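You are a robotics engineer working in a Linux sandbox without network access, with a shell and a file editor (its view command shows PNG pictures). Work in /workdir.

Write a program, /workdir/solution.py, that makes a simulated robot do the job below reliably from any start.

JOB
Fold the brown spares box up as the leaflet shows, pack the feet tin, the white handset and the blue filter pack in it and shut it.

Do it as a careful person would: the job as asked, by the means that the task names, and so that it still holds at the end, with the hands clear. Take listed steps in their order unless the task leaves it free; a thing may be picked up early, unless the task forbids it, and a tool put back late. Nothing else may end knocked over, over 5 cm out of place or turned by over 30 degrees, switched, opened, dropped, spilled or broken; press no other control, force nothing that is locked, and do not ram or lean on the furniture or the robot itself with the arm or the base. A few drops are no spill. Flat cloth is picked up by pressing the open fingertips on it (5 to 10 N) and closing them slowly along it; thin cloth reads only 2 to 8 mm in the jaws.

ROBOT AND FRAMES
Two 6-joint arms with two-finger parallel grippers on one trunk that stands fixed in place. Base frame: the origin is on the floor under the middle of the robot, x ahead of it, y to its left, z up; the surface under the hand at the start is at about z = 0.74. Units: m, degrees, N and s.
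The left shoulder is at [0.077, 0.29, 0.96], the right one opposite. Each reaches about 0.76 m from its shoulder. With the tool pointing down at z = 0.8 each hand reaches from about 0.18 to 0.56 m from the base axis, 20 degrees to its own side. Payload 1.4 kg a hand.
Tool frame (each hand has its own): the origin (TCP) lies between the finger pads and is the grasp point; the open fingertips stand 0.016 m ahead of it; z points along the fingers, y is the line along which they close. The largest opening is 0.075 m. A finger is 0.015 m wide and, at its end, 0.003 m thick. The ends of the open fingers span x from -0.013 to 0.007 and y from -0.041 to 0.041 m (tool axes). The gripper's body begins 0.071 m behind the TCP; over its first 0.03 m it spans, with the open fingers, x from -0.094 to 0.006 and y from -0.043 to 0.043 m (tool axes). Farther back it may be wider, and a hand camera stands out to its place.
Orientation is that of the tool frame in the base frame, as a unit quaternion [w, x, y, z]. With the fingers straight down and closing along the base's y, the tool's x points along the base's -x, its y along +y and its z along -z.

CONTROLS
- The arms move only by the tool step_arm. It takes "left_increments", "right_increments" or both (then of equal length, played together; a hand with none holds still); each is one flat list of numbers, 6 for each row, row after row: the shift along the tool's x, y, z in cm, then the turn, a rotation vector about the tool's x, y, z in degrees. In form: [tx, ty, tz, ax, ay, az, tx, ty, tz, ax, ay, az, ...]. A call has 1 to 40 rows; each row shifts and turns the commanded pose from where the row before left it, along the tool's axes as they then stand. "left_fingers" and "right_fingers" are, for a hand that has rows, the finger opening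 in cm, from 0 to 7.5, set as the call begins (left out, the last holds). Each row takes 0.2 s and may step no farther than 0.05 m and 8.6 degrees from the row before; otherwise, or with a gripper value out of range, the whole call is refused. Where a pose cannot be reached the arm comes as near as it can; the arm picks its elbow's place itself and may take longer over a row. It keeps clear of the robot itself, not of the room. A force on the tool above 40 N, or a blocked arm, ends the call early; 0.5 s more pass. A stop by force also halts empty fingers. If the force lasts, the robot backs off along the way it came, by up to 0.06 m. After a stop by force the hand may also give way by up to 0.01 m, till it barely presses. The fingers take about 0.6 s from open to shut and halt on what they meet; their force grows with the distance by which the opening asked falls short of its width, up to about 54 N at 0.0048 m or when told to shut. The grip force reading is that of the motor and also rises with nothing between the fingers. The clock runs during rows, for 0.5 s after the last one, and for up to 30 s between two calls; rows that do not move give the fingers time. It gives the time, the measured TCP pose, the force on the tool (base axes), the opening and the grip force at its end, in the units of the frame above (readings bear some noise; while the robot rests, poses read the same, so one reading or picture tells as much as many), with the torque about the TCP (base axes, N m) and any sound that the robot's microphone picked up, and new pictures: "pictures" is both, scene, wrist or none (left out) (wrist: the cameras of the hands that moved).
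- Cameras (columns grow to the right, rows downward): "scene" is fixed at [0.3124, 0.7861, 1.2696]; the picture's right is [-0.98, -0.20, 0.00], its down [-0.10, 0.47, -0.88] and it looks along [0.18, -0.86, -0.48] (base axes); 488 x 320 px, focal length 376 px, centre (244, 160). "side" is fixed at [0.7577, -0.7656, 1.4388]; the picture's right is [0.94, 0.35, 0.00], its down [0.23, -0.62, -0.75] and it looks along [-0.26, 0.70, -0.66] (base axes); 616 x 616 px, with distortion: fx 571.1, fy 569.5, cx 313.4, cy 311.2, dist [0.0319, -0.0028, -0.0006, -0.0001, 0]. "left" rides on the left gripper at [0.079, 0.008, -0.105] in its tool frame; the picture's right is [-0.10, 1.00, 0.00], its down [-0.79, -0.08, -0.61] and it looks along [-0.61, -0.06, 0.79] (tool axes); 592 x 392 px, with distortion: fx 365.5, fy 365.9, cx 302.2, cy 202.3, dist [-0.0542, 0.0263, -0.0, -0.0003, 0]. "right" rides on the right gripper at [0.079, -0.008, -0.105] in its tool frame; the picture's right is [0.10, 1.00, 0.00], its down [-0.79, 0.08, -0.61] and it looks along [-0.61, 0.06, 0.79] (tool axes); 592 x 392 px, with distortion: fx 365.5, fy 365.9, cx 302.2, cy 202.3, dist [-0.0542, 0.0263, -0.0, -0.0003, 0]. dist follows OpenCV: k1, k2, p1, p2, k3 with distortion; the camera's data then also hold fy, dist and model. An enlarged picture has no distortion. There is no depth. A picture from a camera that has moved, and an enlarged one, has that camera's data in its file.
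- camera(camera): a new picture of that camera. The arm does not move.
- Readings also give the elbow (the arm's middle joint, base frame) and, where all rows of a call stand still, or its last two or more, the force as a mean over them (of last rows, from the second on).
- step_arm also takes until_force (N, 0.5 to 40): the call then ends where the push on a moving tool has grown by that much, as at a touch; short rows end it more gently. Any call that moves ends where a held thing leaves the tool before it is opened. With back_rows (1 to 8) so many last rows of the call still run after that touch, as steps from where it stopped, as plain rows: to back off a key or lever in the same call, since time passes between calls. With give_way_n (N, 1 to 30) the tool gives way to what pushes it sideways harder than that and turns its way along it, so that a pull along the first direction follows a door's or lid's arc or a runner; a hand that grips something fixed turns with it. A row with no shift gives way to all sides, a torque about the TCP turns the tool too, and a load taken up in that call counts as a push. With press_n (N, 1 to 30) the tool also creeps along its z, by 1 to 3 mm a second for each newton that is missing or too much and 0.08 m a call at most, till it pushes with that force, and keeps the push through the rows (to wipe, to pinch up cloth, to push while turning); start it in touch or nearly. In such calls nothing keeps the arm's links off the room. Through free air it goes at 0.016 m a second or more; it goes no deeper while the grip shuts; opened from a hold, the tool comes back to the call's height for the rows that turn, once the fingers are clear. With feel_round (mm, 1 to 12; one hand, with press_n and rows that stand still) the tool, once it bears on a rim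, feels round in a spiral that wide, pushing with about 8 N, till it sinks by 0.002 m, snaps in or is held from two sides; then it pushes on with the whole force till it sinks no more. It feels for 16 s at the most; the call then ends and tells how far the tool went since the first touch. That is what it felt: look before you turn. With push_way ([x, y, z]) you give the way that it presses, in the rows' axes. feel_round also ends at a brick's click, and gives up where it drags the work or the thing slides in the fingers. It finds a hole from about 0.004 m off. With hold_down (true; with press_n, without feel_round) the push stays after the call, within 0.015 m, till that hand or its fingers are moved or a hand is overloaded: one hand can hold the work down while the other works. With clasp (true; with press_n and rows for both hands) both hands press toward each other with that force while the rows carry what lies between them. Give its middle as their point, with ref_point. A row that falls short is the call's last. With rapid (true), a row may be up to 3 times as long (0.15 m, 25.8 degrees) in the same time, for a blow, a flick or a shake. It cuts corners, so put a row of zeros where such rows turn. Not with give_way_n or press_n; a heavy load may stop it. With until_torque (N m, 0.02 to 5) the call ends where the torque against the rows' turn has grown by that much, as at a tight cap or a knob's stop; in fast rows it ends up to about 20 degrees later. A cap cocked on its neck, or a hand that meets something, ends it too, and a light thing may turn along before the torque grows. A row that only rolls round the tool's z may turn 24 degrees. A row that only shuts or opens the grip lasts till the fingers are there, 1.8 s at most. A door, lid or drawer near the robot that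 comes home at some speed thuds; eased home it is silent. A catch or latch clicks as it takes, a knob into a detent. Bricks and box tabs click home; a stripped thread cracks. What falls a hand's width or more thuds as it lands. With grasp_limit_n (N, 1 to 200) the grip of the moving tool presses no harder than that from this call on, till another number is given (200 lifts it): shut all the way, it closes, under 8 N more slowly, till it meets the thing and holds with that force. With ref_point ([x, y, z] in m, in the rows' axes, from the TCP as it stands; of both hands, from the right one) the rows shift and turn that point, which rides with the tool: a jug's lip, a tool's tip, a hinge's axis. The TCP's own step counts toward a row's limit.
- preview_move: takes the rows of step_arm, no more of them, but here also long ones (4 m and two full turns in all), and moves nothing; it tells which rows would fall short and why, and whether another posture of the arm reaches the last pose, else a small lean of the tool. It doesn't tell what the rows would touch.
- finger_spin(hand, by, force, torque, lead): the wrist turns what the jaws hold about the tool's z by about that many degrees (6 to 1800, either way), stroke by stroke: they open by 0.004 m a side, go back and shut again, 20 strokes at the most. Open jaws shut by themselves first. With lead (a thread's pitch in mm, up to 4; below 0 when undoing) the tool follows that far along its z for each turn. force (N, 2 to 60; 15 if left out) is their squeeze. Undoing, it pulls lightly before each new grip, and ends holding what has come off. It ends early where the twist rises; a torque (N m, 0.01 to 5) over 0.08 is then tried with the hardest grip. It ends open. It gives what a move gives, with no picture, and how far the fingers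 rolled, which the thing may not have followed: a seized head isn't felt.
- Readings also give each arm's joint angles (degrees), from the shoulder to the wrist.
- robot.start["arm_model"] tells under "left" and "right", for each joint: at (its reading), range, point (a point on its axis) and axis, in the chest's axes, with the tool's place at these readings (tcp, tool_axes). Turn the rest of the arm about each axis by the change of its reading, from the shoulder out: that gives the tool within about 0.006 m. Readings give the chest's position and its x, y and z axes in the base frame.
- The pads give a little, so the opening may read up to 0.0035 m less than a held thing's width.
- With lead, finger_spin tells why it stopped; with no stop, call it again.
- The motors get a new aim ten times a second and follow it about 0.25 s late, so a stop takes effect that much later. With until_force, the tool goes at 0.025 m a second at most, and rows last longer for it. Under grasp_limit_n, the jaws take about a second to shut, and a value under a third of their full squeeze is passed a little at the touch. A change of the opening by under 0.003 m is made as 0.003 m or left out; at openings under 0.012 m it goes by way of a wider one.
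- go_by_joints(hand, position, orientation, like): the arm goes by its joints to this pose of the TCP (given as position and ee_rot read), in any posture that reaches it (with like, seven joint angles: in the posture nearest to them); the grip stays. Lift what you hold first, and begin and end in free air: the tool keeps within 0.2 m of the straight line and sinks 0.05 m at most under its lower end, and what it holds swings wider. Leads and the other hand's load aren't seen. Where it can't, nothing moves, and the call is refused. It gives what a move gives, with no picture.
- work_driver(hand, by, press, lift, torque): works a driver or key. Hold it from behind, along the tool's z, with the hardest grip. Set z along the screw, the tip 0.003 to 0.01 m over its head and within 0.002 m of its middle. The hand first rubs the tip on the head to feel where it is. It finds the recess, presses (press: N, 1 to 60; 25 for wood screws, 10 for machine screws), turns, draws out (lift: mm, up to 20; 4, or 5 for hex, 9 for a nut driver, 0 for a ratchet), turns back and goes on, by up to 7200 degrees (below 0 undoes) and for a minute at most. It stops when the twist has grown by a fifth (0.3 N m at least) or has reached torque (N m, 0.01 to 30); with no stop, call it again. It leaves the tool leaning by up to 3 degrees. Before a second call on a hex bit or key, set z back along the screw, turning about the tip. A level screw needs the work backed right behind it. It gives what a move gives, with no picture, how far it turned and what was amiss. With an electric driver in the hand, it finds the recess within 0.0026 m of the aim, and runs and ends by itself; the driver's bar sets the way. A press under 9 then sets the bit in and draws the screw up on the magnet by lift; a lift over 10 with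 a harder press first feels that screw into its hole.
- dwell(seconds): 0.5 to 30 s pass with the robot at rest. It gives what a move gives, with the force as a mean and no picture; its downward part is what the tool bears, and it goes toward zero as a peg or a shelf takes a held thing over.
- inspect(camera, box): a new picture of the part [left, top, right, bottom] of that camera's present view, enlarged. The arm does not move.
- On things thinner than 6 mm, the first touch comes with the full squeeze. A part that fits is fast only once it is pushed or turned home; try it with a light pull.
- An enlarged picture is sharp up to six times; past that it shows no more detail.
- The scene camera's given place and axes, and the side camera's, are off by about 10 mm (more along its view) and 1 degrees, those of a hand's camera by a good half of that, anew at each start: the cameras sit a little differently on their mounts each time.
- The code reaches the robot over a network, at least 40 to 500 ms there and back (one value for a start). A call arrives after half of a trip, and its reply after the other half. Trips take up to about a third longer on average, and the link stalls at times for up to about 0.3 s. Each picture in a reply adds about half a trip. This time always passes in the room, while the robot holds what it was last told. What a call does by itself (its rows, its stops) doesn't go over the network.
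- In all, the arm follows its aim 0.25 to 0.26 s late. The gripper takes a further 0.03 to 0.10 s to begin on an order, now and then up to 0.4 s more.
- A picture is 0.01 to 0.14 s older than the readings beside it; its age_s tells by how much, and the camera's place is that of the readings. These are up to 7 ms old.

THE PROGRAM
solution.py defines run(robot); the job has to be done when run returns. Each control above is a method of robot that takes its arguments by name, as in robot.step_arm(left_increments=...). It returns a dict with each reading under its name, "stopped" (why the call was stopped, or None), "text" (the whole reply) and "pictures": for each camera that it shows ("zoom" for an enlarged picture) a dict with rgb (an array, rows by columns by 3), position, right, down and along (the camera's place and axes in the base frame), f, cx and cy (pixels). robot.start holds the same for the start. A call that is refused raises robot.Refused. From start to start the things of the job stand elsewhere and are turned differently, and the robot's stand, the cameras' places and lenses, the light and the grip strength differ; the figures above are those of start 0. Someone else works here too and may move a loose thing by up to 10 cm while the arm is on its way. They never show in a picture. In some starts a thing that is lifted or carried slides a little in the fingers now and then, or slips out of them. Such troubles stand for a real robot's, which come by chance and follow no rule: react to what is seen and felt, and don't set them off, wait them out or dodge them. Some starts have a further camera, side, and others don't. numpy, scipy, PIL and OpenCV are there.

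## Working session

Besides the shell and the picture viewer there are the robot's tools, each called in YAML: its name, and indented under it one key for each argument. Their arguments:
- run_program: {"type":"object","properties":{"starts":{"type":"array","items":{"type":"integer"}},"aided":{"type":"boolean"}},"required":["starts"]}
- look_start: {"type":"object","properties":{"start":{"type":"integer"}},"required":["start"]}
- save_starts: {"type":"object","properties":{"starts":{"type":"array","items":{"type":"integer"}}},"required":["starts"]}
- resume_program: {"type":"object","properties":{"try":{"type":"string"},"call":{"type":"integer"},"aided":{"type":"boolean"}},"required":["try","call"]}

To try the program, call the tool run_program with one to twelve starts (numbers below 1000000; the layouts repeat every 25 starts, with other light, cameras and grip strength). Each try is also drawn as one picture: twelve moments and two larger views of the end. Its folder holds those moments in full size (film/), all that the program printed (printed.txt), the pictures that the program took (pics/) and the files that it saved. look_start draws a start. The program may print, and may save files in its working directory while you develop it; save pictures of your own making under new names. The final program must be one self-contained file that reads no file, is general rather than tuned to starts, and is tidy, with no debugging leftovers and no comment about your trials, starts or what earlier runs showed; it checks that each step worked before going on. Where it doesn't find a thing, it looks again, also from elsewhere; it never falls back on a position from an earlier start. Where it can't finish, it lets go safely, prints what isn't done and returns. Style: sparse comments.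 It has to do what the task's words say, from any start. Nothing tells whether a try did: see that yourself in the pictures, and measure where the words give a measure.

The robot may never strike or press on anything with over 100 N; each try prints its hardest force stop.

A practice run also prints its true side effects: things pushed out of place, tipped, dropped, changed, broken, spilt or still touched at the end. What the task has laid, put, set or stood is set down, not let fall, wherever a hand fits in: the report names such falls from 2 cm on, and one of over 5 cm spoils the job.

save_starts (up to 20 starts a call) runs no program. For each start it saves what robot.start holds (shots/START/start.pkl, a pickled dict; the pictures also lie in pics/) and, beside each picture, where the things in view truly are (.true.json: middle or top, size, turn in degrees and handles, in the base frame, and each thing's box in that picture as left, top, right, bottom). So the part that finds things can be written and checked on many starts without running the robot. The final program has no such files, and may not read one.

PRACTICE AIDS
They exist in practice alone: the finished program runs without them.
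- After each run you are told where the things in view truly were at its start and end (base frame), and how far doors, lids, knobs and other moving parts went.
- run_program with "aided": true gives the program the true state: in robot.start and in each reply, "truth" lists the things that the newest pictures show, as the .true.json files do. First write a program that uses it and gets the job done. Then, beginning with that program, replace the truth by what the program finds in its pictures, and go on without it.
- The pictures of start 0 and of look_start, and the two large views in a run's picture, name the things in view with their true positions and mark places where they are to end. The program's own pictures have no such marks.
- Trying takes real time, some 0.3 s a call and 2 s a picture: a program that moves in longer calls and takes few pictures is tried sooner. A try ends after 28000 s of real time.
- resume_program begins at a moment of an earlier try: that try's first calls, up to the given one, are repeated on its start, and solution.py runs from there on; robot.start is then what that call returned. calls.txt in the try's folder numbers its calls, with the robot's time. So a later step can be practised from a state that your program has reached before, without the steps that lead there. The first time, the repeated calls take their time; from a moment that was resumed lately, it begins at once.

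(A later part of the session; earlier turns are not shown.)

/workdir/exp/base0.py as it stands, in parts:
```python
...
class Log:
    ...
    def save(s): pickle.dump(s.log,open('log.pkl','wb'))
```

run_program:
  starts: [172,173,174,175,176,177,179,180,195,196]
  aided: false

```text
start 172: the program ran to its end; ended at 1846 s after 865 calls; force stops 2, the hardest at 40 N; side effects: none; picture: runs/074_start172/film.png
truly, at the start (base frame, m): brown spares box middle [0.397, 0.123, 0.741], turned 170.0 degrees; feet tin middle [0.353, 0.431, 0.752], turned 100.0 degrees; brown spares box inside top [0.397, 0.121, 0.743], turned 170.0 degrees; white handset middle [0.54, 0.379, 0.748], turned 109.0 degrees; blue filter pack middle [0.514, -0.229, 0.75], turned -96.0 degrees; brown spares box right back ear middle [0.271, 0.035, 0.741], turned to 0.0 degrees (shut 90.0, open 0.0); brown spares box inner wall middle [0.425, 0.281, 0.741], turned to 0.0 degrees (shut 90.0, open 0.0); brown spares box right front ear middle [0.309, 0.252, 0.741], turned to -0.0 degrees (shut 90.0, open 0.0); brown spares box right lid wing middle [0.262, -0.073, 0.741], turned to 0.0 degrees (shut 90.0, open 0.0); brown spares box wall top middle [0.421, 0.256, 0.741], turned to 0.0 degrees (shut 90.0, open 0.0); brown spares box front wall middle [0.416, 0.23, 0.741], turned to -0.0 degrees (shut 90.0, open 0.0); brown spares box back wall middle [0.378, 0.015, 0.741], turned to -0.0 degrees (shut 90.0, open 0.0); brown spares box lid middle [0.36, -0.087, 0.741], turned to -0.0 degrees (shut 90.0, open 0.0); brown spares box right side middle [0.29, 0.142, 0.741], turned to -0.0 degrees (shut 90.0, open 0.0); brown spares box left front ear middle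 [0.524, 0.214, 0.741], turned to -0.0 degrees (shut 90.0, open 0.0); brown spares box lid flap middle [0.342, -0.185, 0.741], turned to 0.0 degrees (shut 90.0, open 0.0)
truly, at the end (base frame, m): brown spares box middle [0.403, 0.085, 0.741], turned 180.0 degrees; feet tin middle [0.433, 0.11, 0.755], turned -157.0 degrees; brown spares box inside top [0.403, 0.083, 0.743], turned 180.0 degrees; white handset middle [0.404, 0.04, 0.751], turned 89.0 degrees; blue filter pack middle [0.357, 0.108, 0.753], turned 0.0 degrees; brown spares box wall top middle [0.403, 0.168, 0.787], turned to 90.3 degrees (shut 90.0, open 0.0); brown spares box right front ear middle [0.345, 0.168, 0.764], turned to 89.6 degrees (shut 90.0, open 0.0); brown spares box front wall middle [0.403, 0.172, 0.764], turned to 89.3 degrees (shut 90.0, open 0.0); brown spares box lid flap middle [0.403, 0.16, 0.769], turned to 86.8 degrees (shut 90.0, open 0.0); brown spares box inner wall middle [0.403, 0.164, 0.764], turned to 88.8 degrees (shut 90.0, open 0.0); folded orange t-shirt middle [0.43, -0.412, 0.771], turned -89.0 degrees; brown spares box left front ear middle [0.461, 0.168, 0.764], turned to 89.6 degrees (shut 90.0, open 0.0); folded orange t-shirt middle [0.43, -0.406, 0.75], turned -92.0 degrees; brown spares box lid middle [0.403, 0.078, 0.787], turned to 92.7 degrees (shut 90.0, open 0.0); brown spares box right lid wing middle [0.32, 0.081, 0.769], turned to 88.7 degrees (shut 90.0, open 0.0); brown spares box right side middle [0.316, 0.085, 0.764], turned to 89.2 degrees (shut 90.0, open 0.0)
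truly, parts that move: brown spares box right back ear turns from 90 (shut) to 0 (open) degrees: 0 at the start, -44.5 to 172 on the way, 89.3 at the end; brown spares box inner wall turns from 90 (shut) to 0 (open) degrees: 0 at the start, 0 to 110.2 on the way, 88.8 at the end; brown spares box right front ear turns from 90 (shut) to 0 (open) degrees: -0 at the start, -44 to 172 on the way, 89.6 at the end; brown spares box right lid wing turns from 90 (shut) to 0 (open) degrees: 0 at the start, 0 to 159.8 on the way, 88.7 at the end; brown spares box wall top turns from 90 (shut) to 0 (open) degrees: 0 at the start, 0 to 97.9 on the way, 90.3 at the end; brown spares box front wall turns from 90 (shut) to 0 (open) degrees: -0 at the start, -0.1 to 90.5 on the way, 89.3 at the end; brown spares box back wall turns from 90 (shut) to 0 (open) degrees: -0 at the start, -0.1 to 90.7 on the way, 87.1 at the end; brown spares box lid turns from 90 (shut) to 0 (open) degrees: -0 at the start, -0.5 to 92.7 on the way, 92.7 at the end
Done: finding the box.
Done: freeing it.
Done: folding the sides up.
Done: turning the ears in.
Done: locking the front wall.
Done: folding the lid's wings and flap.
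packing the feet tin: the feet tin is no longer between the fingers
Done: packing.
Done: shutting the lid.
The box is folded, packed and shut.

start 173: the program ran to its end; ended at 1964 s after 863 calls; force stops 0; side effects: none; picture: runs/074_start173/film.png
truly, at the start (base frame, m): brown spares box middle [0.532, 0.082, 0.741], turned 144.0 degrees; feet tin middle [0.488, 0.383, 0.752], turned 80.0 degrees; brown spares box inside top [0.531, 0.08, 0.743], turned 144.0 degrees; white handset middle [0.489, 0.286, 0.748], turned 100.0 degrees; blue filter pack middle [0.727, -0.289, 0.75], turned -154.0 degrees; brown spares box right lid wing middle [0.326, -0.036, 0.741], turned to 0.0 degrees (shut 90.0, open 0.0); brown spares box lid flap middle [0.351, -0.173, 0.741], turned to 0.0 degrees (shut 90.0, open 0.0); brown spares box lid middle [0.408, -0.092, 0.741], turned to -0.0 degrees (shut 90.0, open 0.0); brown spares box right side middle [0.444, 0.145, 0.741], turned to 0.0 degrees (shut 90.0, open 0.0); brown spares box right back ear middle [0.381, 0.057, 0.741], turned to 0.0 degrees (shut 90.0, open 0.0); brown spares box right front ear middle [0.509, 0.236, 0.741], turned to -0.0 degrees (shut 90.0, open 0.0); brown spares box back wall middle [0.469, -0.007, 0.741], turned to -0.0 degrees (shut 90.0, open 0.0); brown spares box left lid wing middle [0.487, -0.152, 0.741], turned to 0.0 degrees (shut 90.0, open 0.0); brown spares box left back ear middle [0.558, -0.07, 0.741], turned to 0.0 degrees (shut 90.0, open 0.0); brown spares box front wall middle [0.596, 0.171, 0.741], turned to -0.0 degrees (shut 90.0, open 0.0); brown spares box wall top middle [0.611, 0.192, 0.741], turned to 0.0 degrees (shut 90.0, open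 0.0)
truly, at the end (base frame, m): brown spares box middle [0.46, 0.118, 0.741], turned 177.0 degrees; feet tin middle [0.489, 0.136, 0.755], turned 98.0 degrees; brown spares box inside top [0.46, 0.116, 0.743], turned 177.0 degrees; white handset middle [0.457, 0.071, 0.751], turned 86.0 degrees; blue filter pack middle [0.416, 0.148, 0.753], turned -2.0 degrees; brown spares box wall top middle [0.465, 0.201, 0.787], turned to 88.1 degrees (shut 90.0, open 0.0); brown spares box right front ear middle [0.406, 0.204, 0.764], turned to 89.6 degrees (shut 90.0, open 0.0); brown spares box front wall middle [0.465, 0.205, 0.764], turned to 89.3 degrees (shut 90.0, open 0.0); brown spares box lid flap middle [0.464, 0.193, 0.769], turned to 86.7 degrees (shut 90.0, open 0.0); brown spares box inner wall middle [0.464, 0.197, 0.765], turned to 91.1 degrees (shut 90.0, open 0.0); brown spares box left front ear middle [0.523, 0.198, 0.764], turned to 89.6 degrees (shut 90.0, open 0.0); brown spares box lid middle [0.46, 0.111, 0.787], turned to 92.6 degrees (shut 90.0, open 0.0); brown spares box right lid wing middle [0.377, 0.118, 0.77], turned to 87.8 degrees (shut 90.0, open 0.0); brown spares box right side middle [0.373, 0.123, 0.764], turned to 89.1 degrees (shut 90.0, open 0.0); folded orange t-shirt middle [0.533, -0.408, 0.771], turned -89.0 degrees; folded orange t-shirt middle [0.531, -0.405, 0.75], turned -91.0 degrees
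truly, parts that move: brown spares box right lid wing turns from 90 (shut) to 0 (open) degrees: 0 at the start, 0 to 161 on the way, 87.8 at the end; brown spares box lid flap turns from 90 (shut) to 0 (open) degrees: 0 at the start, 0 to 113.8 on the way, 86.7 at the end; brown spares box lid turns from 90 (shut) to 0 (open) degrees: -0 at the start, -0.4 to 92.6 on the way, 92.6 at the end; brown spares box right side turns from 90 (shut) to 0 (open) degrees: 0 at the start, 0 to 150.3 on the way, 89.1 at the end; brown spares box right back ear turns from 90 (shut) to 0 (open) degrees: 0 at the start, -33 to 170.7 on the way, 89.3 at the end; brown spares box right front ear turns from 90 (shut) to 0 (open) degrees: -0 at the start, -32.6 to 172 on the way, 89.6 at the end; brown spares box back wall turns from 90 (shut) to 0 (open) degrees: -0 at the start, -0.2 to 90.6 on the way, 87.1 at the end; brown spares box left lid wing turns from 90 (shut) to 0 (open) degrees: 0 at the start, 0 to 163 on the way, 88.5 at the end
Done: finding the box.
Done: freeing it.
making room: the white handset is not in the jaws
Done: folding the sides up.
Done: turning the ears in.
Done: locking the front wall.
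Done: folding the lid's wings and flap.
packing the blue filter pack: the blue filter pack is not in the jaws
Done: packing.
Done: shutting the lid.
The box is folded, packed and shut.

start 174: the program ran to its end; ended at 1650 s after 812 calls; force stops 0; side effects: none; picture: runs/074_start174/film.png
truly, at the start (base frame, m): brown spares box middle [0.408, 0.124, 0.741], turned -173.0 degrees; feet tin middle [0.326, 0.359, 0.752], turned 166.0 degrees; brown spares box inside top [0.408, 0.122, 0.743], turned -173.0 degrees; white handset middle [0.479, 0.388, 0.748], turned 23.0 degrees; blue filter pack middle [0.741, -0.34, 0.75], turned -52.0 degrees; brown spares box right front ear middle [0.286, 0.221, 0.741], turned to -0.0 degrees (shut 90.0, open 0.0); brown spares box front wall middle [0.394, 0.232, 0.741], turned to -0.0 degrees (shut 90.0, open 0.0); brown spares box wall top middle [0.391, 0.258, 0.741], turned to 0.0 degrees (shut 90.0, open 0.0); brown spares box inner wall middle [0.388, 0.283, 0.741], turned to 0.0 degrees (shut 90.0, open 0.0); brown spares box right side middle [0.299, 0.11, 0.741], turned to 0.0 degrees (shut 90.0, open 0.0); brown spares box right back ear middle [0.313, 0.002, 0.741], turned to 0.0 degrees (shut 90.0, open 0.0); brown spares box right lid wing middle [0.336, -0.103, 0.741], turned to 0.0 degrees (shut 90.0, open 0.0); brown spares box left front ear middle [0.502, 0.248, 0.741], turned to -0.0 degrees (shut 90.0, open 0.0); brown spares box back wall middle [0.421, 0.015, 0.741], turned to -0.0 degrees (shut 90.0, open 0.0); brown spares box lid middle [0.434, -0.088, 0.741], turned to -0.0 degrees (shut 90.0, open 0.0); brown spares box left side middle [0.516, 0.137, 0.741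], turned to 0.0 degrees (shut 90.0, open 0.0)
truly, at the end (base frame, m): brown spares box middle [0.396, 0.101, 0.741], turned 180.0 degrees; feet tin middle [0.424, 0.126, 0.755], turned -30.0 degrees; brown spares box inside top [0.396, 0.099, 0.743], turned 180.0 degrees; white handset middle [0.393, 0.055, 0.751], turned -91.0 degrees; blue filter pack middle [0.35, 0.13, 0.753], turned 1.0 degrees; brown spares box wall top middle [0.396, 0.184, 0.787], turned to 85.6 degrees (shut 90.0, open 0.0); brown spares box right front ear middle [0.338, 0.184, 0.764], turned to 89.6 degrees (shut 90.0, open 0.0); brown spares box front wall middle [0.396, 0.188, 0.764], turned to 89.3 degrees (shut 90.0, open 0.0); brown spares box lid flap middle [0.396, 0.176, 0.77], turned to 87.1 degrees (shut 90.0, open 0.0); brown spares box inner wall middle [0.396, 0.18, 0.765], turned to 93.4 degrees (shut 90.0, open 0.0); brown spares box left front ear middle [0.454, 0.184, 0.764], turned to 89.6 degrees (shut 90.0, open 0.0); folded orange t-shirt middle [0.383, -0.408, 0.771], turned -89.0 degrees; folded orange t-shirt middle [0.381, -0.405, 0.75], turned -91.0 degrees; brown spares box lid middle [0.396, 0.094, 0.787], turned to 92.3 degrees (shut 90.0, open 0.0); brown spares box right lid wing middle [0.313, 0.097, 0.77], turned to 88.5 degrees (shut 90.0, open 0.0); brown spares box right side middle [0.309, 0.101, 0.764], turned to 89.1 degrees (shut 90.0, open 0.0)
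truly, parts that move: brown spares box right front ear turns from 90 (shut) to 0 (open) degrees: -0 at the start, -20.4 to 172 on the way, 89.6 at the end; brown spares box front wall turns from 90 (shut) to 0 (open) degrees: -0 at the start, -0.1 to 90.7 on the way, 89.3 at the end; brown spares box wall top turns from 90 (shut) to 0 (open) degrees: 0 at the start, 0 to 97.7 on the way, 85.6 at the end; brown spares box inner wall turns from 90 (shut) to 0 (open) degrees: 0 at the start, 0 to 108.2 on the way, 93.4 at the end; brown spares box right side turns from 90 (shut) to 0 (open) degrees: 0 at the start, 0 to 146 on the way, 89.1 at the end; brown spares box right back ear turns from 90 (shut) to 0 (open) degrees: 0 at the start, -20.7 to 172 on the way, 89.3 at the end; brown spares box right lid wing turns from 90 (shut) to 0 (open) degrees: 0 at the start, 0 to 163.7 on the way, 88.5 at the end; brown spares box left front ear turns from 90 (shut) to 0 (open) degrees: -0 at the start, -18.2 to 172 on the way, 89.6 at the end
Done: finding the box.
Done: freeing it.
Done: folding the sides up.
Done: turning the ears in.
Done: locking the front wall.
Done: folding the lid's wings and flap.
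Done: packing.
Done: shutting the lid.
The box is folded, packed and shut.

start 175: the program ran to its end; ended at 2018 s after 844 calls; force stops 1, the hardest at 40 N; side effects: none; picture: runs/074_start175/film.png
truly, at the start (base frame, m): brown spares box middle [0.451, -0.047, 0.742], turned -158.0 degrees; feet tin middle [0.399, 0.304, 0.752], turned -49.0 degrees; brown spares box inside top [0.451, -0.048, 0.744], turned -158.0 degrees; white handset middle [0.643, 0.059, 0.748], turned 117.0 degrees; blue filter pack middle [0.663, -0.431, 0.75], turned -158.0 degrees; brown spares box right side middle [0.349, -0.088, 0.742], turned to 0.1 degrees (shut 90.0, open 0.0); brown spares box inner wall middle [0.391, 0.102, 0.742], turned to -0.0 degrees (shut 90.0, open 0.0); brown spares box right front ear middle [0.308, 0.016, 0.742], turned to 0.0 degrees (shut 90.0, open 0.0); brown spares box wall top middle [0.4, 0.079, 0.742], turned to -0.0 degrees (shut 90.0, open 0.0); brown spares box front wall middle [0.41, 0.055, 0.742], turned to -0.0 degrees (shut 90.0, open 0.0); brown spares box right back ear middle [0.39, -0.188, 0.742], turned to -0.0 degrees (shut 90.0, open 0.0); brown spares box left front ear middle [0.51, 0.098, 0.743], turned to -0.0 degrees (shut 90.0, open 0.0); brown spares box back wall middle [0.492, -0.148, 0.742], turned to 0.0 degrees (shut 90.0, open 0.0); brown spares box right lid wing middle [0.44, -0.285, 0.742], turned to 0.0 degrees (shut 90.0, open 0.0); brown spares box left side middle [0.552, -0.006, 0.743], turned to -0.0 degrees (shut 90.0, open 0.0); brown spares box lid middle [0.531, -0.245, 0.742], turned to -0.0 degrees (shut 90.0, open 0.0)
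truly, at the end (base frame, m): brown spares box middle [0.371, 0.099, 0.741], turned 178.0 degrees; feet tin middle [0.399, 0.121, 0.755], turned -163.0 degrees; brown spares box inside top [0.371, 0.097, 0.743], turned 178.0 degrees; white handset middle [0.371, 0.056, 0.751], turned 88.0 degrees; blue filter pack middle [0.327, 0.125, 0.753], turned 0.0 degrees; brown spares box wall top middle [0.373, 0.182, 0.787], turned to 88.5 degrees (shut 90.0, open 0.0); brown spares box right front ear middle [0.315, 0.184, 0.764], turned to 89.6 degrees (shut 90.0, open 0.0); brown spares box front wall middle [0.374, 0.186, 0.764], turned to 89.3 degrees (shut 90.0, open 0.0); brown spares box lid flap middle [0.373, 0.174, 0.768], turned to 86.7 degrees (shut 90.0, open 0.0); brown spares box inner wall middle [0.373, 0.178, 0.765], turned to 90.6 degrees (shut 90.0, open 0.0); brown spares box left front ear middle [0.432, 0.18, 0.764], turned to 89.6 degrees (shut 90.0, open 0.0); brown spares box lid middle [0.371, 0.092, 0.787], turned to 92.8 degrees (shut 90.0, open 0.0); brown spares box right lid wing middle [0.289, 0.097, 0.769], turned to 88.9 degrees (shut 90.0, open 0.0); brown spares box right side middle [0.284, 0.101, 0.764], turned to 89.1 degrees (shut 90.0, open 0.0); brown spares box back wall middle [0.368, 0.011, 0.764], turned to 87.2 degrees (shut 90.0, open 0.0); brown spares box left lid wing middle [0.454, 0.092, 0.769], turned to 87.5 degrees (shut 90.0, open 0.0)
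truly, parts that move: brown spares box right side turns from 90 (shut) to 0 (open) degrees: 0.1 at the start, 0.1 to 153.3 on the way, 89.1 at the end; brown spares box inner wall turns from 90 (shut) to 0 (open) degrees: -0 at the start, -0.1 to 110.5 on the way, 90.6 at the end; brown spares box right front ear turns from 90 (shut) to 0 (open) degrees: 0 at the start, -43.9 to 172 on the way, 89.6 at the end; brown spares box wall top turns from 90 (shut) to 0 (open) degrees: -0 at the start, -0 to 98 on the way, 88.5 at the end; brown spares box front wall turns from 90 (shut) to 0 (open) degrees: -0 at the start, -0.1 to 90.5 on the way, 89.3 at the end; brown spares box right back ear turns from 90 (shut) to 0 (open) degrees: -0 at the start, -44.3 to 172 on the way, 89.3 at the end; brown spares box left front ear turns from 90 (shut) to 0 (open) degrees: -0 at the start, -38.2 to 166.8 on the way, 89.6 at the end; brown spares box back wall turns from 90 (shut) to 0 (open) degrees: 0 at the start, 0 to 90.6 on the way, 87.2 at the end
Done: finding the box.
Done: freeing it.
Done: folding the sides up.
Done: turning the ears in.
Done: locking the front wall.
Done: folding the lid's wings and flap.
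Done: packing.
Done: shutting the lid.
The box is folded, packed and shut.

start 176: the program ran to its end; ended at 2071 s after 875 calls; force stops 1, the hardest at 40 N; side effects: none; picture: runs/074_start176/film.png
truly, at the start (base frame, m): brown spares box middle [0.443, 0.077, 0.741], turned 173.0 degrees; feet tin middle [0.393, 0.348, 0.752], turned 29.0 degrees; brown spares box inside top [0.442, 0.075, 0.743], turned 173.0 degrees; white handset middle [0.449, 0.454, 0.748], turned 94.0 degrees; blue filter pack middle [0.602, -0.309, 0.75], turned -2.0 degrees; brown spares box right back ear middle [0.321, -0.018, 0.741], turned to 0.0 degrees (shut 90.0, open 0.0); brown spares box right lid wing middle [0.318, -0.126, 0.741], turned to 0.0 degrees (shut 90.0, open 0.0); brown spares box right front ear middle [0.348, 0.201, 0.741], turned to -0.0 degrees (shut 90.0, open 0.0); brown spares box right side middle [0.334, 0.09, 0.741], turned to 0.0 degrees (shut 90.0, open 0.0); brown spares box back wall middle [0.43, -0.031, 0.741], turned to -0.0 degrees (shut 90.0, open 0.0); brown spares box lid middle [0.417, -0.135, 0.741], turned to -0.0 degrees (shut 90.0, open 0.0); brown spares box inner wall middle [0.462, 0.237, 0.741], turned to 0.0 degrees (shut 90.0, open 0.0); brown spares box wall top middle [0.459, 0.211, 0.741], turned to 0.0 degrees (shut 90.0, open 0.0); brown spares box front wall middle [0.456, 0.186, 0.741], turned to -0.0 degrees (shut 90.0, open 0.0); brown spares box lid flap middle [0.405, -0.233, 0.741], turned to 0.0 degrees (shut 90.0, open 0.0); brown spares box left lid wing middle [0.515, -0.15, 0.741], turned to 0.0 degrees (shut 90.0, open 0.0)
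truly, at the end (base frame, m): brown spares box middle [0.42, 0.112, 0.741], turned 180.0 degrees; feet tin middle [0.448, 0.131, 0.755], turned 166.0 degrees; brown spares box inside top [0.42, 0.11, 0.743], turned 180.0 degrees; white handset middle [0.421, 0.065, 0.751], turned 89.0 degrees; blue filter pack middle [0.377, 0.139, 0.753], turned 180.0 degrees; brown spares box wall top middle [0.42, 0.195, 0.787], turned to 90.2 degrees (shut 90.0, open 0.0); brown spares box right front ear middle [0.362, 0.195, 0.764], turned to 89.6 degrees (shut 90.0, open 0.0); brown spares box front wall middle [0.42, 0.198, 0.764], turned to 89.3 degrees (shut 90.0, open 0.0); brown spares box lid flap middle [0.42, 0.187, 0.769], turned to 86.7 degrees (shut 90.0, open 0.0); brown spares box inner wall middle [0.42, 0.191, 0.764], turned to 88.9 degrees (shut 90.0, open 0.0); brown spares box left front ear middle [0.479, 0.195, 0.764], turned to 89.6 degrees (shut 90.0, open 0.0); folded orange t-shirt middle [0.433, -0.408, 0.771], turned -89.0 degrees; folded orange t-shirt middle [0.431, -0.405, 0.75], turned -91.0 degrees; brown spares box lid middle [0.42, 0.104, 0.787], turned to 92.7 degrees (shut 90.0, open 0.0); brown spares box right lid wing middle [0.338, 0.108, 0.769], turned to 87.5 degrees (shut 90.0, open 0.0); brown spares box right side middle [0.333, 0.112, 0.764], turned to 89.2 degrees (shut 90.0, open 0.0)
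truly, parts that move: brown spares box right back ear turns from 90 (shut) to 0 (open) degrees: 0 at the start, -35.8 to 172 on the way, 89.3 at the end; brown spares box right lid wing turns from 90 (shut) to 0 (open) degrees: 0 at the start, 0 to 160.3 on the way, 87.5 at the end; brown spares box right front ear turns from 90 (shut) to 0 (open) degrees: -0 at the start, -35.4 to 172 on the way, 89.6 at the end; brown spares box right side turns from 90 (shut) to 0 (open) degrees: 0 at the start, 0 to 151 on the way, 89.2 at the end; brown spares box back wall turns from 90 (shut) to 0 (open) degrees: -0 at the start, -0.2 to 90.6 on the way, 87.1 at the end; brown spares box lid turns from 90 (shut) to 0 (open) degrees: -0 at the start, -0.3 to 92.7 on the way, 92.7 at the end; brown spares box inner wall turns from 90 (shut) to 0 (open) degrees: 0 at the start, 0 to 110.2 on the way, 88.9 at the end; brown spares box wall top turns from 90 (shut) to 0 (open) degrees: 0 at the start, 0 to 97.3 on the way, 90.2 at the end
Done: finding the box.
Done: freeing it.
Done: folding the sides up.
Done: turning the ears in.
Done: locking the front wall.
Done: folding the lid's wings and flap.
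Done: packing.
Done: shutting the lid.
The box is folded, packed and shut.

start 177: the program ran to its end; ended at 2114 s after 994 calls; force stops 3, the hardest at 40 N; side effects: ft tee was pushed out of place; picture: runs/074_start177/film.png
truly, at the start (base frame, m): brown spares box middle [0.486, -0.096, 0.743], turned -153.0 degrees; feet tin middle [0.347, 0.265, 0.752], turned -26.0 degrees; brown spares box inside top [0.487, -0.098, 0.744], turned -153.0 degrees; white handset middle [0.562, 0.229, 0.748], turned -47.0 degrees; blue filter pack middle [0.683, -0.515, 0.75], turned -149.0 degrees; brown spares box right side middle [0.389, -0.146, 0.742], turned to 0.1 degrees (shut 90.0, open 0.0); brown spares box inner wall middle [0.413, 0.047, 0.742], turned to -0.0 degrees (shut 90.0, open 0.0); brown spares box right back ear middle [0.438, -0.243, 0.742], turned to -0.0 degrees (shut 90.0, open 0.0); brown spares box wall top middle [0.424, 0.024, 0.743], turned to -0.0 degrees (shut 90.0, open 0.0); brown spares box right front ear middle [0.338, -0.046, 0.742], turned to 0.1 degrees (shut 90.0, open 0.0); brown spares box front wall middle [0.436, 0.001, 0.743], turned to -0.0 degrees (shut 90.0, open 0.0); brown spares box back wall middle [0.536, -0.194, 0.743], turned to 0.0 degrees (shut 90.0, open 0.0); brown spares box left front ear middle [0.532, 0.053, 0.744], turned to -0.0 degrees (shut 90.0, open 0.0); brown spares box right lid wing middle [0.496, -0.334, 0.742], turned to -0.0 degrees (shut 90.0, open 0.0); brown spares box left side middle [0.583, -0.047, 0.744], turned to 0.0 degrees (shut 90.0, open 0.0); brown spares box lid middle [0.583, -0.286, 0.743], turned to -0.3 degrees (shut 90.0, open 0.0)
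truly, at the end (base frame, m): brown spares box middle [0.409, 0.086, 0.741], turned -180.0 degrees; feet tin middle [0.434, 0.109, 0.755], turned -68.0 degrees; brown spares box inside top [0.409, 0.084, 0.743], turned -180.0 degrees; white handset middle [0.404, 0.041, 0.751], turned -90.0 degrees; blue filter pack middle [0.366, 0.113, 0.753], turned 1.0 degrees; brown spares box wall top middle [0.408, 0.169, 0.787], turned to 87.0 degrees (shut 90.0, open 0.0); brown spares box right front ear middle [0.35, 0.169, 0.764], turned to 89.6 degrees (shut 90.0, open 0.0); brown spares box front wall middle [0.408, 0.173, 0.764], turned to 89.3 degrees (shut 90.0, open 0.0); brown spares box lid flap middle [0.408, 0.161, 0.769], turned to 86.9 degrees (shut 90.0, open 0.0); brown spares box inner wall middle [0.408, 0.166, 0.765], turned to 92.1 degrees (shut 90.0, open 0.0); brown spares box left front ear middle [0.467, 0.169, 0.764], turned to 89.6 degrees (shut 90.0, open 0.0); brown spares box lid middle [0.409, 0.079, 0.787], turned to 92.5 degrees (shut 90.0, open 0.0); brown spares box right lid wing middle [0.326, 0.081, 0.77], turned to 87.5 degrees (shut 90.0, open 0.0); brown spares box right side middle [0.322, 0.085, 0.764], turned to 89.1 degrees (shut 90.0, open 0.0); brown spares box back wall middle [0.409, -0.002, 0.764], turned to 87.1 degrees (shut 90.0, open 0.0); brown spares box left lid wing middle [0.492, 0.082, 0.77], turned to 87.5 degrees (shut 90.0, open 0.0)
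truly, parts that move: brown spares box right side turns from 90 (shut) to 0 (open) degrees: 0.1 at the start, -0 to 149.9 on the way, 89.1 at the end; brown spares box inner wall turns from 90 (shut) to 0 (open) degrees: -0 at the start, -0.1 to 107.9 on the way, 92.1 at the end; brown spares box right back ear turns from 90 (shut) to 0 (open) degrees: -0 at the start, -31.5 to 172 on the way, 89.3 at the end; brown spares box wall top turns from 90 (shut) to 0 (open) degrees: -0 at the start, -0.2 to 97.5 on the way, 87 at the end; brown spares box right front ear turns from 90 (shut) to 0 (open) degrees: 0.1 at the start, -31.1 to 172 on the way, 89.6 at the end; brown spares box front wall turns from 90 (shut) to 0 (open) degrees: -0 at the start, -0.1 to 90.6 on the way, 89.3 at the end; brown spares box back wall turns from 90 (shut) to 0 (open) degrees: 0 at the start, -0.3 to 90.6 on the way, 87.1 at the end; brown spares box left front ear turns from 90 (shut) to 0 (open) degrees: -0 at the start, -24.9 to 165.3 on the way, 89.6 at the end
Done: finding the box.
sliding the box: stopped in row 6 (right hand): the force on the tool passed its limit at 40 N (the readings are from after the stop); the commanded pose is now the measured one
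pulling cloth off the box: stopped in row 4 (left hand): the force on the tool passed its limit at 40 N (the readings are from after the stop); the commanded pose is now the measured one
pulling cloth off the box: stopped in row 5 (left hand): the force on the tool passed its limit at 40 N (the readings are from after the stop); the commanded pose is now the measured one
Done: freeing it.
Done: folding the sides up.
Done: turning the ears in.
Done: locking the front wall.
Done: folding the lid's wings and flap.
Done: packing.
Done: shutting the lid.
The box is folded, packed and shut.

start 179: the program ran to its end; ended at 1798 s after 819 calls; force stops 0; side effects: none; picture: runs/074_start179/film.png
truly, at the start (base frame, m): brown spares box middle [0.376, 0.128, 0.741], turned -176.0 degrees; feet tin middle [0.429, 0.456, 0.752], turned 81.0 degrees; brown spares box inside top [0.376, 0.126, 0.743], turned -176.0 degrees; white handset middle [0.567, 0.338, 0.748], turned -6.0 degrees; blue filter pack middle [0.561, -0.25, 0.75], turned -161.0 degrees; brown spares box inner wall middle [0.365, 0.288, 0.741], turned to 0.0 degrees (shut 90.0, open 0.0); brown spares box wall top middle [0.367, 0.263, 0.741], turned to 0.0 degrees (shut 90.0, open 0.0); brown spares box front wall middle [0.369, 0.237, 0.741], turned to -0.0 degrees (shut 90.0, open 0.0); brown spares box right front ear middle [0.26, 0.232, 0.741], turned to -0.0 degrees (shut 90.0, open 0.0); brown spares box right lid wing middle [0.292, -0.094, 0.741], turned to 0.0 degrees (shut 90.0, open 0.0); brown spares box right back ear middle [0.275, 0.012, 0.741], turned to 0.0 degrees (shut 90.0, open 0.0); brown spares box left front ear middle [0.477, 0.247, 0.741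], turned to -0.0 degrees (shut 90.0, open 0.0); brown spares box lid middle [0.39, -0.085, 0.741], turned to -0.0 degrees (shut 90.0, open 0.0); brown spares box back wall middle [0.383, 0.019, 0.741], turned to -0.0 degrees (shut 90.0, open 0.0); brown spares box right side middle [0.267, 0.121, 0.741], turned to 0.0 degrees (shut 90.0, open 0.0); brown spares box lid flap middle [0.397, -0.184, 0.741], turned to 0.0 degrees (shut 90.0, open 0.0)
truly, at the end (base frame, m): brown spares box middle [0.394, 0.114, 0.741], turned 178.0 degrees; feet tin middle [0.42, 0.138, 0.755], turned -14.0 degrees; brown spares box inside top [0.394, 0.112, 0.743], turned 178.0 degrees; white handset middle [0.388, 0.071, 0.751], turned -92.0 degrees; blue filter pack middle [0.351, 0.14, 0.753], turned -2.0 degrees; brown spares box wall top middle [0.397, 0.197, 0.787], turned to 87.2 degrees (shut 90.0, open 0.0); brown spares box right front ear middle [0.339, 0.2, 0.764], turned to 89.6 degrees (shut 90.0, open 0.0); brown spares box front wall middle [0.397, 0.201, 0.764], turned to 89.3 degrees (shut 90.0, open 0.0); brown spares box lid flap middle [0.397, 0.189, 0.769], turned to 86.8 degrees (shut 90.0, open 0.0); brown spares box inner wall middle [0.397, 0.194, 0.765], turned to 91.8 degrees (shut 90.0, open 0.0); brown spares box left front ear middle [0.456, 0.195, 0.764], turned to 89.6 degrees (shut 90.0, open 0.0); folded orange t-shirt middle [0.383, -0.408, 0.771], turned -89.0 degrees; folded orange t-shirt middle [0.381, -0.405, 0.75], turned -91.0 degrees; brown spares box lid middle [0.394, 0.107, 0.787], turned to 92.7 degrees (shut 90.0, open 0.0); brown spares box right lid wing middle [0.312, 0.113, 0.769], turned to 88.2 degrees (shut 90.0, open 0.0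); brown spares box right side middle [0.307, 0.117, 0.764], turned to 89.1 degrees (shut 90.0, open 0.0)
truly, parts that move: brown spares box inner wall turns from 90 (shut) to 0 (open) degrees: 0 at the start, -0.2 to 108.9 on the way, 91.8 at the end; brown spares box wall top turns from 90 (shut) to 0 (open) degrees: 0 at the start, 0 to 98.7 on the way, 87.2 at the end; brown spares box front wall turns from 90 (shut) to 0 (open) degrees: -0 at the start, -0.5 to 90.7 on the way, 89.3 at the end; brown spares box right front ear turns from 90 (shut) to 0 (open) degrees: -0 at the start, -32.2 to 172 on the way, 89.6 at the end; brown spares box right lid wing turns from 90 (shut) to 0 (open) degrees: 0 at the start, 0 to 160.9 on the way, 88.2 at the end; brown spares box right back ear turns from 90 (shut) to 0 (open) degrees: 0 at the start, -32.6 to 172 on the way, 89.3 at the end; brown spares box left front ear turns from 90 (shut) to 0 (open) degrees: -0 at the start, -16.9 to 172 on the way, 89.6 at the end; brown spares box lid turns from 90 (shut) to 0 (open) degrees: -0 at the start, -0.4 to 92.7 on the way, 92.7 at the end
Done: finding the box.
Done: freeing it.
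Done: folding the sides up.
Done: turning the ears in.
Done: locking the front wall.
Done: folding the lid's wings and flap.
Done: packing.
Done: shutting the lid.
The box is folded, packed and shut.

start 180: the program ran to its end; ended at 1660 s after 778 calls; force stops 0; side effects: none; picture: runs/074_start180/film.png
truly, at the start (base frame, m): brown spares box middle [0.375, -0.078, 0.741], turned -9.0 degrees; feet tin middle [0.53, 0.306, 0.752], turned -3.0 degrees; brown spares box inside top [0.376, -0.076, 0.743], turned -9.0 degrees; white handset middle [0.319, 0.347, 0.748], turned -96.0 degrees; blue filter pack middle [0.645, -0.396, 0.75], turned 90.0 degrees; brown spares box left lid wing middle [0.313, 0.152, 0.741], turned to 0.0 degrees (shut 90.0, open 0.0); brown spares box left back ear middle [0.286, 0.047, 0.741], turned to 0.0 degrees (shut 90.0, open 0.0); brown spares box lid middle [0.41, 0.133, 0.741], turned to -0.0 degrees (shut 90.0, open 0.0); brown spares box back wall middle [0.393, 0.03, 0.741], turned to -0.0 degrees (shut 90.0, open 0.0); brown spares box left front ear middle [0.249, -0.17, 0.741], turned to -0.0 degrees (shut 90.0, open 0.0); brown spares box front wall middle [0.357, -0.185, 0.741], turned to -0.0 degrees (shut 90.0, open 0.0); brown spares box lid flap middle [0.427, 0.231, 0.741], turned to 0.0 degrees (shut 90.0, open 0.0); brown spares box wall top middle [0.353, -0.211, 0.741], turned to 0.0 degrees (shut 90.0, open 0.0); brown spares box left side middle [0.268, -0.06, 0.741], turned to 0.0 degrees (shut 90.0, open 0.0); brown spares box inner wall middle [0.349, -0.236, 0.741], turned to 0.0 degrees (shut 90.0, open 0.0); brown spares box right lid wing middle [0.509, 0.119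, 0.741], turned to 0.0 degrees (shut 90.0, open 0.0)
truly, at the end (base frame, m): brown spares box middle [0.386, -0.11, 0.741], turned -1.0 degrees; feet tin middle [0.412, -0.134, 0.755], turned -132.0 degrees; brown spares box inside top [0.386, -0.109, 0.743], turned -1.0 degrees; white handset middle [0.381, -0.068, 0.751], turned -91.0 degrees; blue filter pack middle [0.344, -0.137, 0.753], turned 180.0 degrees; brown spares box wall top middle [0.386, -0.194, 0.786], turned to 90.7 degrees (shut 90.0, open 0.0); brown spares box left front ear middle [0.327, -0.193, 0.764], turned to 89.6 degrees (shut 90.0, open 0.0); brown spares box front wall middle [0.386, -0.197, 0.764], turned to 89.3 degrees (shut 90.0, open 0.0); brown spares box lid flap middle [0.386, -0.186, 0.769], turned to 86.7 degrees (shut 90.0, open 0.0); brown spares box inner wall middle [0.386, -0.19, 0.764], turned to 88.4 degrees (shut 90.0, open 0.0); folded orange t-shirt middle [0.383, -0.458, 0.771], turned -89.0 degrees; brown spares box right front ear middle [0.444, -0.194, 0.764], turned to 89.6 degrees (shut 90.0, open 0.0); folded orange t-shirt middle [0.381, -0.455, 0.75], turned -91.0 degrees; brown spares box lid middle [0.386, -0.103, 0.787], turned to 92.7 degrees (shut 90.0, open 0.0); brown spares box left lid wing middle [0.304, -0.105, 0.769], turned to 87.5 degrees (shut 90.0, open 0.0); brown spares box left side middle [0.3, -0.11, 0.764], turned to 89.2 degrees (shut 90.0, open 0.0)
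truly, parts that move: brown spares box left lid wing turns from 90 (shut) to 0 (open) degrees: 0 at the start, 0 to 162.1 on the way, 87.5 at the end; brown spares box left back ear turns from 90 (shut) to 0 (open) degrees: 0 at the start, -41.5 to 172 on the way, 89.3 at the end; brown spares box lid turns from 90 (shut) to 0 (open) degrees: -0 at the start, -0.4 to 92.7 on the way, 92.7 at the end; brown spares box back wall turns from 90 (shut) to 0 (open) degrees: -0 at the start, -0.1 to 90.6 on the way, 87.1 at the end; brown spares box left front ear turns from 90 (shut) to 0 (open) degrees: -0 at the start, -41.1 to 172 on the way, 89.6 at the end; brown spares box front wall turns from 90 (shut) to 0 (open) degrees: -0 at the start, -0.1 to 90.2 on the way, 89.3 at the end; brown spares box lid flap turns from 90 (shut) to 0 (open) degrees: 0 at the start, 0 to 113.3 on the way, 86.7 at the end; brown spares box wall top turns from 90 (shut) to 0 (open) degrees: 0 at the start, 0 to 97.9 on the way, 90.7 at the end
Done: finding the box.
Done: freeing it.
Done: folding the sides up.
Done: turning the ears in.
Done: locking the front wall.
Done: folding the lid's wings and flap.
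Done: packing.
Done: shutting the lid.
The box is folded, packed and shut.

start 195: the program ran to its end; ended at 2851 s after 1334 calls; force stops 0; side effects: none; picture: runs/074_start195/film.png
truly, at the start (base frame, m): brown spares box middle [0.316, -0.091, 0.742], turned 16.0 degrees; feet tin middle [0.254, 0.312, 0.752], turned 23.0 degrees; brown spares box inside top [0.316, -0.089, 0.743], turned 16.0 degrees; white handset middle [0.418, 0.247, 0.748], turned -100.0 degrees; blue filter pack middle [0.63, -0.354, 0.75], turned 41.0 degrees; brown spares box right lid wing middle [0.353, 0.144, 0.742], turned to -0.0 degrees (shut 90.0, open 0.0); brown spares box front wall middle [0.346, -0.196, 0.742], turned to -0.0 degrees (shut 90.0, open 0.0); brown spares box lid middle [0.258, 0.114, 0.742], turned to 0.0 degrees (shut 90.0, open 0.0); brown spares box left side middle [0.211, -0.121, 0.742], turned to 0.0 degrees (shut 90.0, open 0.0); brown spares box wall top middle [0.353, -0.221, 0.742], turned to -0.0 degrees (shut 90.0, open 0.0); brown spares box lid flap middle [0.231, 0.21, 0.742], turned to -0.0 degrees (shut 90.0, open 0.0); brown spares box left front ear middle [0.242, -0.228, 0.742], turned to -0.0 degrees (shut 90.0, open 0.0); brown spares box inner wall middle [0.36, -0.246, 0.742], turned to -0.0 degrees (shut 90.0, open 0.0); brown spares box right side middle [0.421, -0.061, 0.742], turned to 0.0 degrees (shut 90.0, open 0.0); brown spares box back wall middle [0.287, 0.014, 0.742], turned to 0.0 degrees (shut 90.0, open 0.0); brown spares box right back ear middle [0.392, 0.043, 0.742], turned to 0.0 degrees (shut 90.0, open 0.0)
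truly, at the end (base frame, m): brown spares box middle [0.378, -0.125, 0.741], turned 5.0 degrees; feet tin middle [0.411, -0.143, 0.755], turned 180.0 degrees; brown spares box inside top [0.378, -0.123, 0.743], turned 5.0 degrees; white handset middle [0.368, -0.084, 0.751], turned -85.0 degrees; blue filter pack middle [0.339, -0.155, 0.753], turned -175.0 degrees; brown spares box wall top middle [0.385, -0.208, 0.787], turned to 89.7 degrees (shut 90.0, open 0.0); brown spares box left front ear middle [0.327, -0.213, 0.764], turned to 89.6 degrees (shut 90.0, open 0.0); brown spares box front wall middle [0.385, -0.211, 0.764], turned to 89.3 degrees (shut 90.0, open 0.0); brown spares box lid flap middle [0.384, -0.2, 0.769], turned to 86.7 degrees (shut 90.0, open 0.0); brown spares box inner wall middle [0.385, -0.204, 0.764], turned to 89.4 degrees (shut 90.0, open 0.0); folded orange t-shirt middle [0.283, -0.508, 0.771], turned -89.0 degrees; brown spares box right front ear middle [0.443, -0.203, 0.764], turned to 89.6 degrees (shut 90.0, open 0.0); folded orange t-shirt middle [0.281, -0.505, 0.75], turned -91.0 degrees; brown spares box lid middle [0.377, -0.118, 0.787], turned to 92.8 degrees (shut 90.0, open 0.0); brown spares box left lid wing middle [0.295, -0.128, 0.769], turned to 87.5 degrees (shut 90.0, open 0.0); brown spares box left side middle [0.291, -0.133, 0.764], turned to 89.1 degrees (shut 90.0, open 0.0)
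truly, parts that move: brown spares box right lid wing turns from 90 (shut) to 0 (open) degrees: -0 at the start, -0 to 160.9 on the way, 88.1 at the end; brown spares box front wall turns from 90 (shut) to 0 (open) degrees: -0 at the start, -0.7 to 90.7 on the way, 89.3 at the end; brown spares box lid turns from 90 (shut) to 0 (open) degrees: 0 at the start, -0.3 to 92.8 on the way, 92.8 at the end; brown spares box left side turns from 90 (shut) to 0 (open) degrees: 0 at the start, 0 to 146.9 on the way, 89.1 at the end; brown spares box wall top turns from 90 (shut) to 0 (open) degrees: -0 at the start, -0 to 98.2 on the way, 89.7 at the end; brown spares box lid flap turns from 90 (shut) to 0 (open) degrees: -0 at the start, -0 to 113.2 on the way, 86.7 at the end; brown spares box left front ear turns from 90 (shut) to 0 (open) degrees: -0 at the start, -22.6 to 172 on the way, 89.6 at the end; brown spares box inner wall turns from 90 (shut) to 0 (open) degrees: -0 at the start, -0.4 to 108.8 on the way, 89.4 at the end
Done: finding the box.
Done: freeing it.
Done: folding the sides up.
Done: turning the ears in.
Done: locking the front wall.
Done: folding the lid's wings and flap.
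packing the feet tin: the place for the feet tin is out of reach
packing the feet tin: the place for the feet tin is out of reach
packing the feet tin: the place for the feet tin is out of reach
packing the feet tin: the hands have no room there
packing the feet tin: the place for the feet tin is out of reach
packing the feet tin: the place for the feet tin is out of reach
Done: packing.
Done: shutting the lid.
The box is folded, packed and shut.

start 196: the program ran to its end; ended at 1867 s after 900 calls; force stops 0; side effects: none; picture: runs/074_start196/film.png
truly, at the start (base frame, m): brown spares box middle [0.415, 0.247, 0.741], turned 172.0 degrees; feet tin middle [0.342, 0.509, 0.752], turned 56.0 degrees; brown spares box inside top [0.415, 0.245, 0.743], turned 172.0 degrees; white handset middle [0.505, 0.494, 0.748], turned 107.0 degrees; blue filter pack middle [0.751, -0.213, 0.75], turned -173.0 degrees; brown spares box right lid wing middle [0.286, 0.047, 0.741], turned to 0.0 degrees (shut 90.0, open 0.0); brown spares box right front ear middle [0.324, 0.373, 0.741], turned to -0.0 degrees (shut 90.0, open 0.0); brown spares box lid middle [0.384, 0.036, 0.741], turned to -0.0 degrees (shut 90.0, open 0.0); brown spares box lid flap middle [0.37, -0.063, 0.741], turned to 0.0 degrees (shut 90.0, open 0.0); brown spares box right back ear middle [0.292, 0.155, 0.741], turned to 0.0 degrees (shut 90.0, open 0.0); brown spares box inner wall middle [0.439, 0.405, 0.741], turned to 0.0 degrees (shut 90.0, open 0.0); brown spares box wall top middle [0.435, 0.38, 0.741], turned to 0.0 degrees (shut 90.0, open 0.0); brown spares box front wall middle [0.431, 0.355, 0.741], turned to -0.0 degrees (shut 90.0, open 0.0); brown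 spares box back wall middle [0.399, 0.138, 0.741], turned to -0.0 degrees (shut 90.0, open 0.0); brown spares box right side middle [0.307, 0.263, 0.741], turned to 0.0 degrees (shut 90.0, open 0.0); brown spares box left lid wing middle [0.482, 0.018, 0.741], turned to 0.0 degrees (shut 90.0, open 0.0)
truly, at the end (base frame, m): brown spares box middle [0.405, 0.125, 0.741], turned -179.0 degrees; feet tin middle [0.431, 0.143, 0.755], turned -53.0 degrees; brown spares box inside top [0.405, 0.123, 0.743], turned -179.0 degrees; white handset middle [0.404, 0.078, 0.751], turned 91.0 degrees; blue filter pack middle [0.358, 0.15, 0.753], turned -178.0 degrees; brown spares box lid flap middle [0.409, -0.186, 0.75], turned to 27.2 degrees (shut 90.0, open 0.0); brown spares box wall top middle [0.404, 0.209, 0.787], turned to 88.8 degrees (shut 90.0, open 0.0); folded orange t-shirt middle [0.434, -0.308, 0.771], turned -89.0 degrees; brown spares box right front ear middle [0.346, 0.208, 0.764], turned to 89.6 degrees (shut 90.0, open 0.0); brown spares box front wall middle [0.404, 0.212, 0.764], turned to 89.3 degrees (shut 90.0, open 0.0); folded orange t-shirt middle [0.431, -0.305, 0.75], turned -92.0 degrees; brown spares box right lid wing middle [0.324, -0.092, 0.759], turned to 85.4 degrees (shut 90.0, open 0.0); brown spares box inner wall middle [0.404, 0.205, 0.765], turned to 90.3 degrees (shut 90.0, open 0.0); brown spares box lid middle [0.408, -0.088, 0.742], turned to -0.1 degrees (shut 90.0, open 0.0); brown spares box left front ear middle [0.462, 0.209, 0.764], turned to 89.6 degrees (shut 90.0, open 0.0); brown spares box left lid wing middle [0.49, -0.09, 0.759], turned to 87.1 degrees (shut 90.0, open 0.0)
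truly, parts that move: brown spares box right lid wing turns from 90 (shut) to 0 (open) degrees: 0 at the start, 0 to 157.2 on the way, 85.4 at the end; brown spares box right front ear turns from 90 (shut) to 0 (open) degrees: -0 at the start, -75 to 172 on the way, 89.6 at the end; brown spares box lid turns from 90 (shut) to 0 (open) degrees: -0 at the start, -0.1 to 0.1 on the way, -0.1 at the end; brown spares box lid flap turns from 90 (shut) to 0 (open) degrees: 0 at the start, 0 to 73 on the way, 27.2 at the end; brown spares box right back ear turns from 90 (shut) to 0 (open) degrees: 0 at the start, -75.2 to 172 on the way, 88.8 at the end; brown spares box inner wall turns from 90 (shut) to 0 (open) degrees: 0 at the start, -0.1 to 108.8 on the way, 90.3 at the end; brown spares box wall top turns from 90 (shut) to 0 (open) degrees: 0 at the start, 0 to 98.4 on the way, 88.8 at the end; brown spares box front wall turns from 90 (shut) to 0 (open) degrees: -0 at the start, -0.1 to 90.5 on the way, 89.3 at the end
Done: finding the box.
Done: freeing it.
Done: folding the sides up.
Done: turning the ears in.
Done: locking the front wall.
Done: folding the lid's wings and flap.
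Done: packing.
raising the back wall: the jaws missed the flap
raising the back wall: the jaws missed the flap
raising the back wall: the jaws missed the flap
raising the back wall: the jaws missed the flap
Gave up: raising the back wall. Not done: shutting the lid.
```

```bash
cd /workdir; cmp solution.py old/solution_074.py && echo same; python3 - <<'E'
from PIL import Image
S=[172,173,174,175,176,177,179,180,195,196]
im=Image.new('RGB',(4*384,3*240))
for i,s in enumerate(S):
    im.paste(Image.open(f'runs/074_start{s}/film.png').crop((960,400,1280,600)).resize((384,240)),(i%4*384,i//4*240))
im.save('/tmp/end.png')
E
```

```text
same
```

View /tmp/end.png

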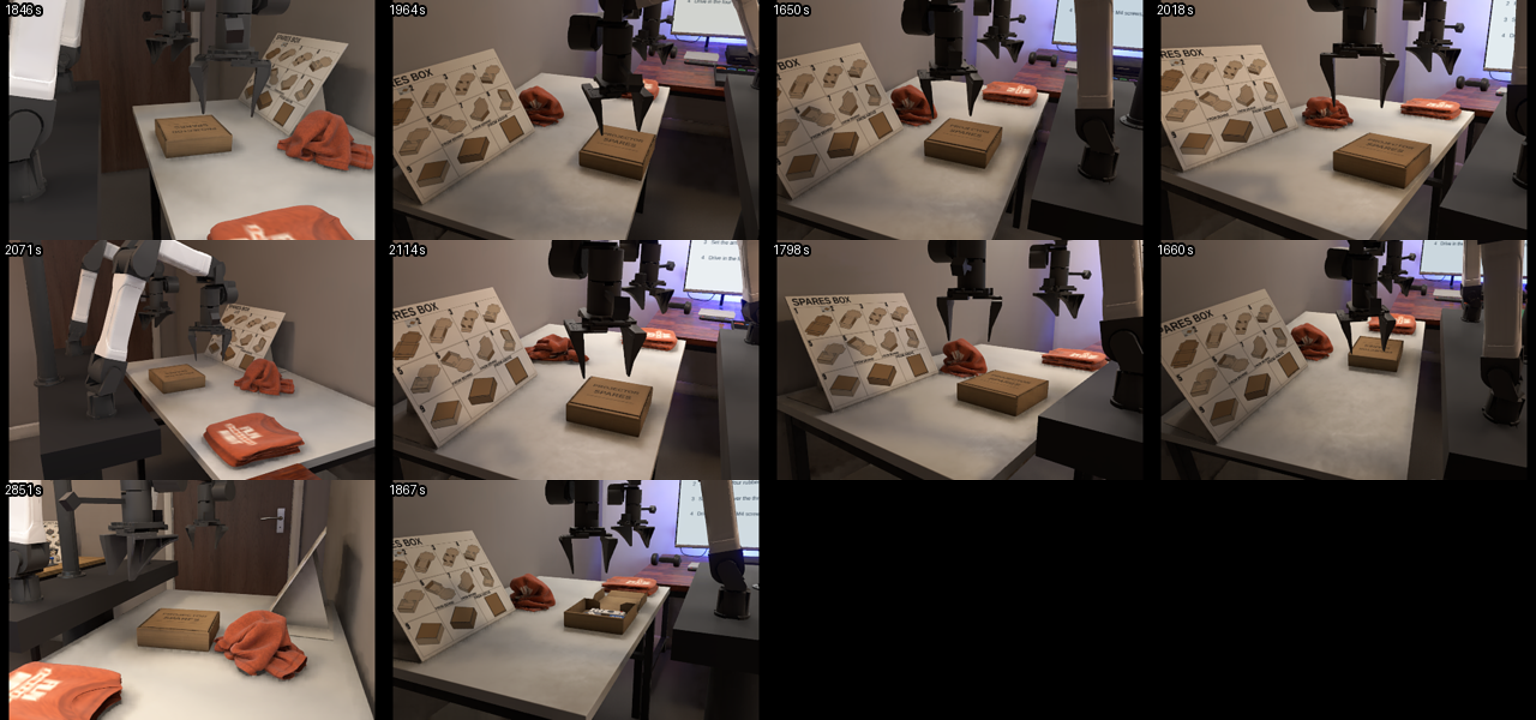

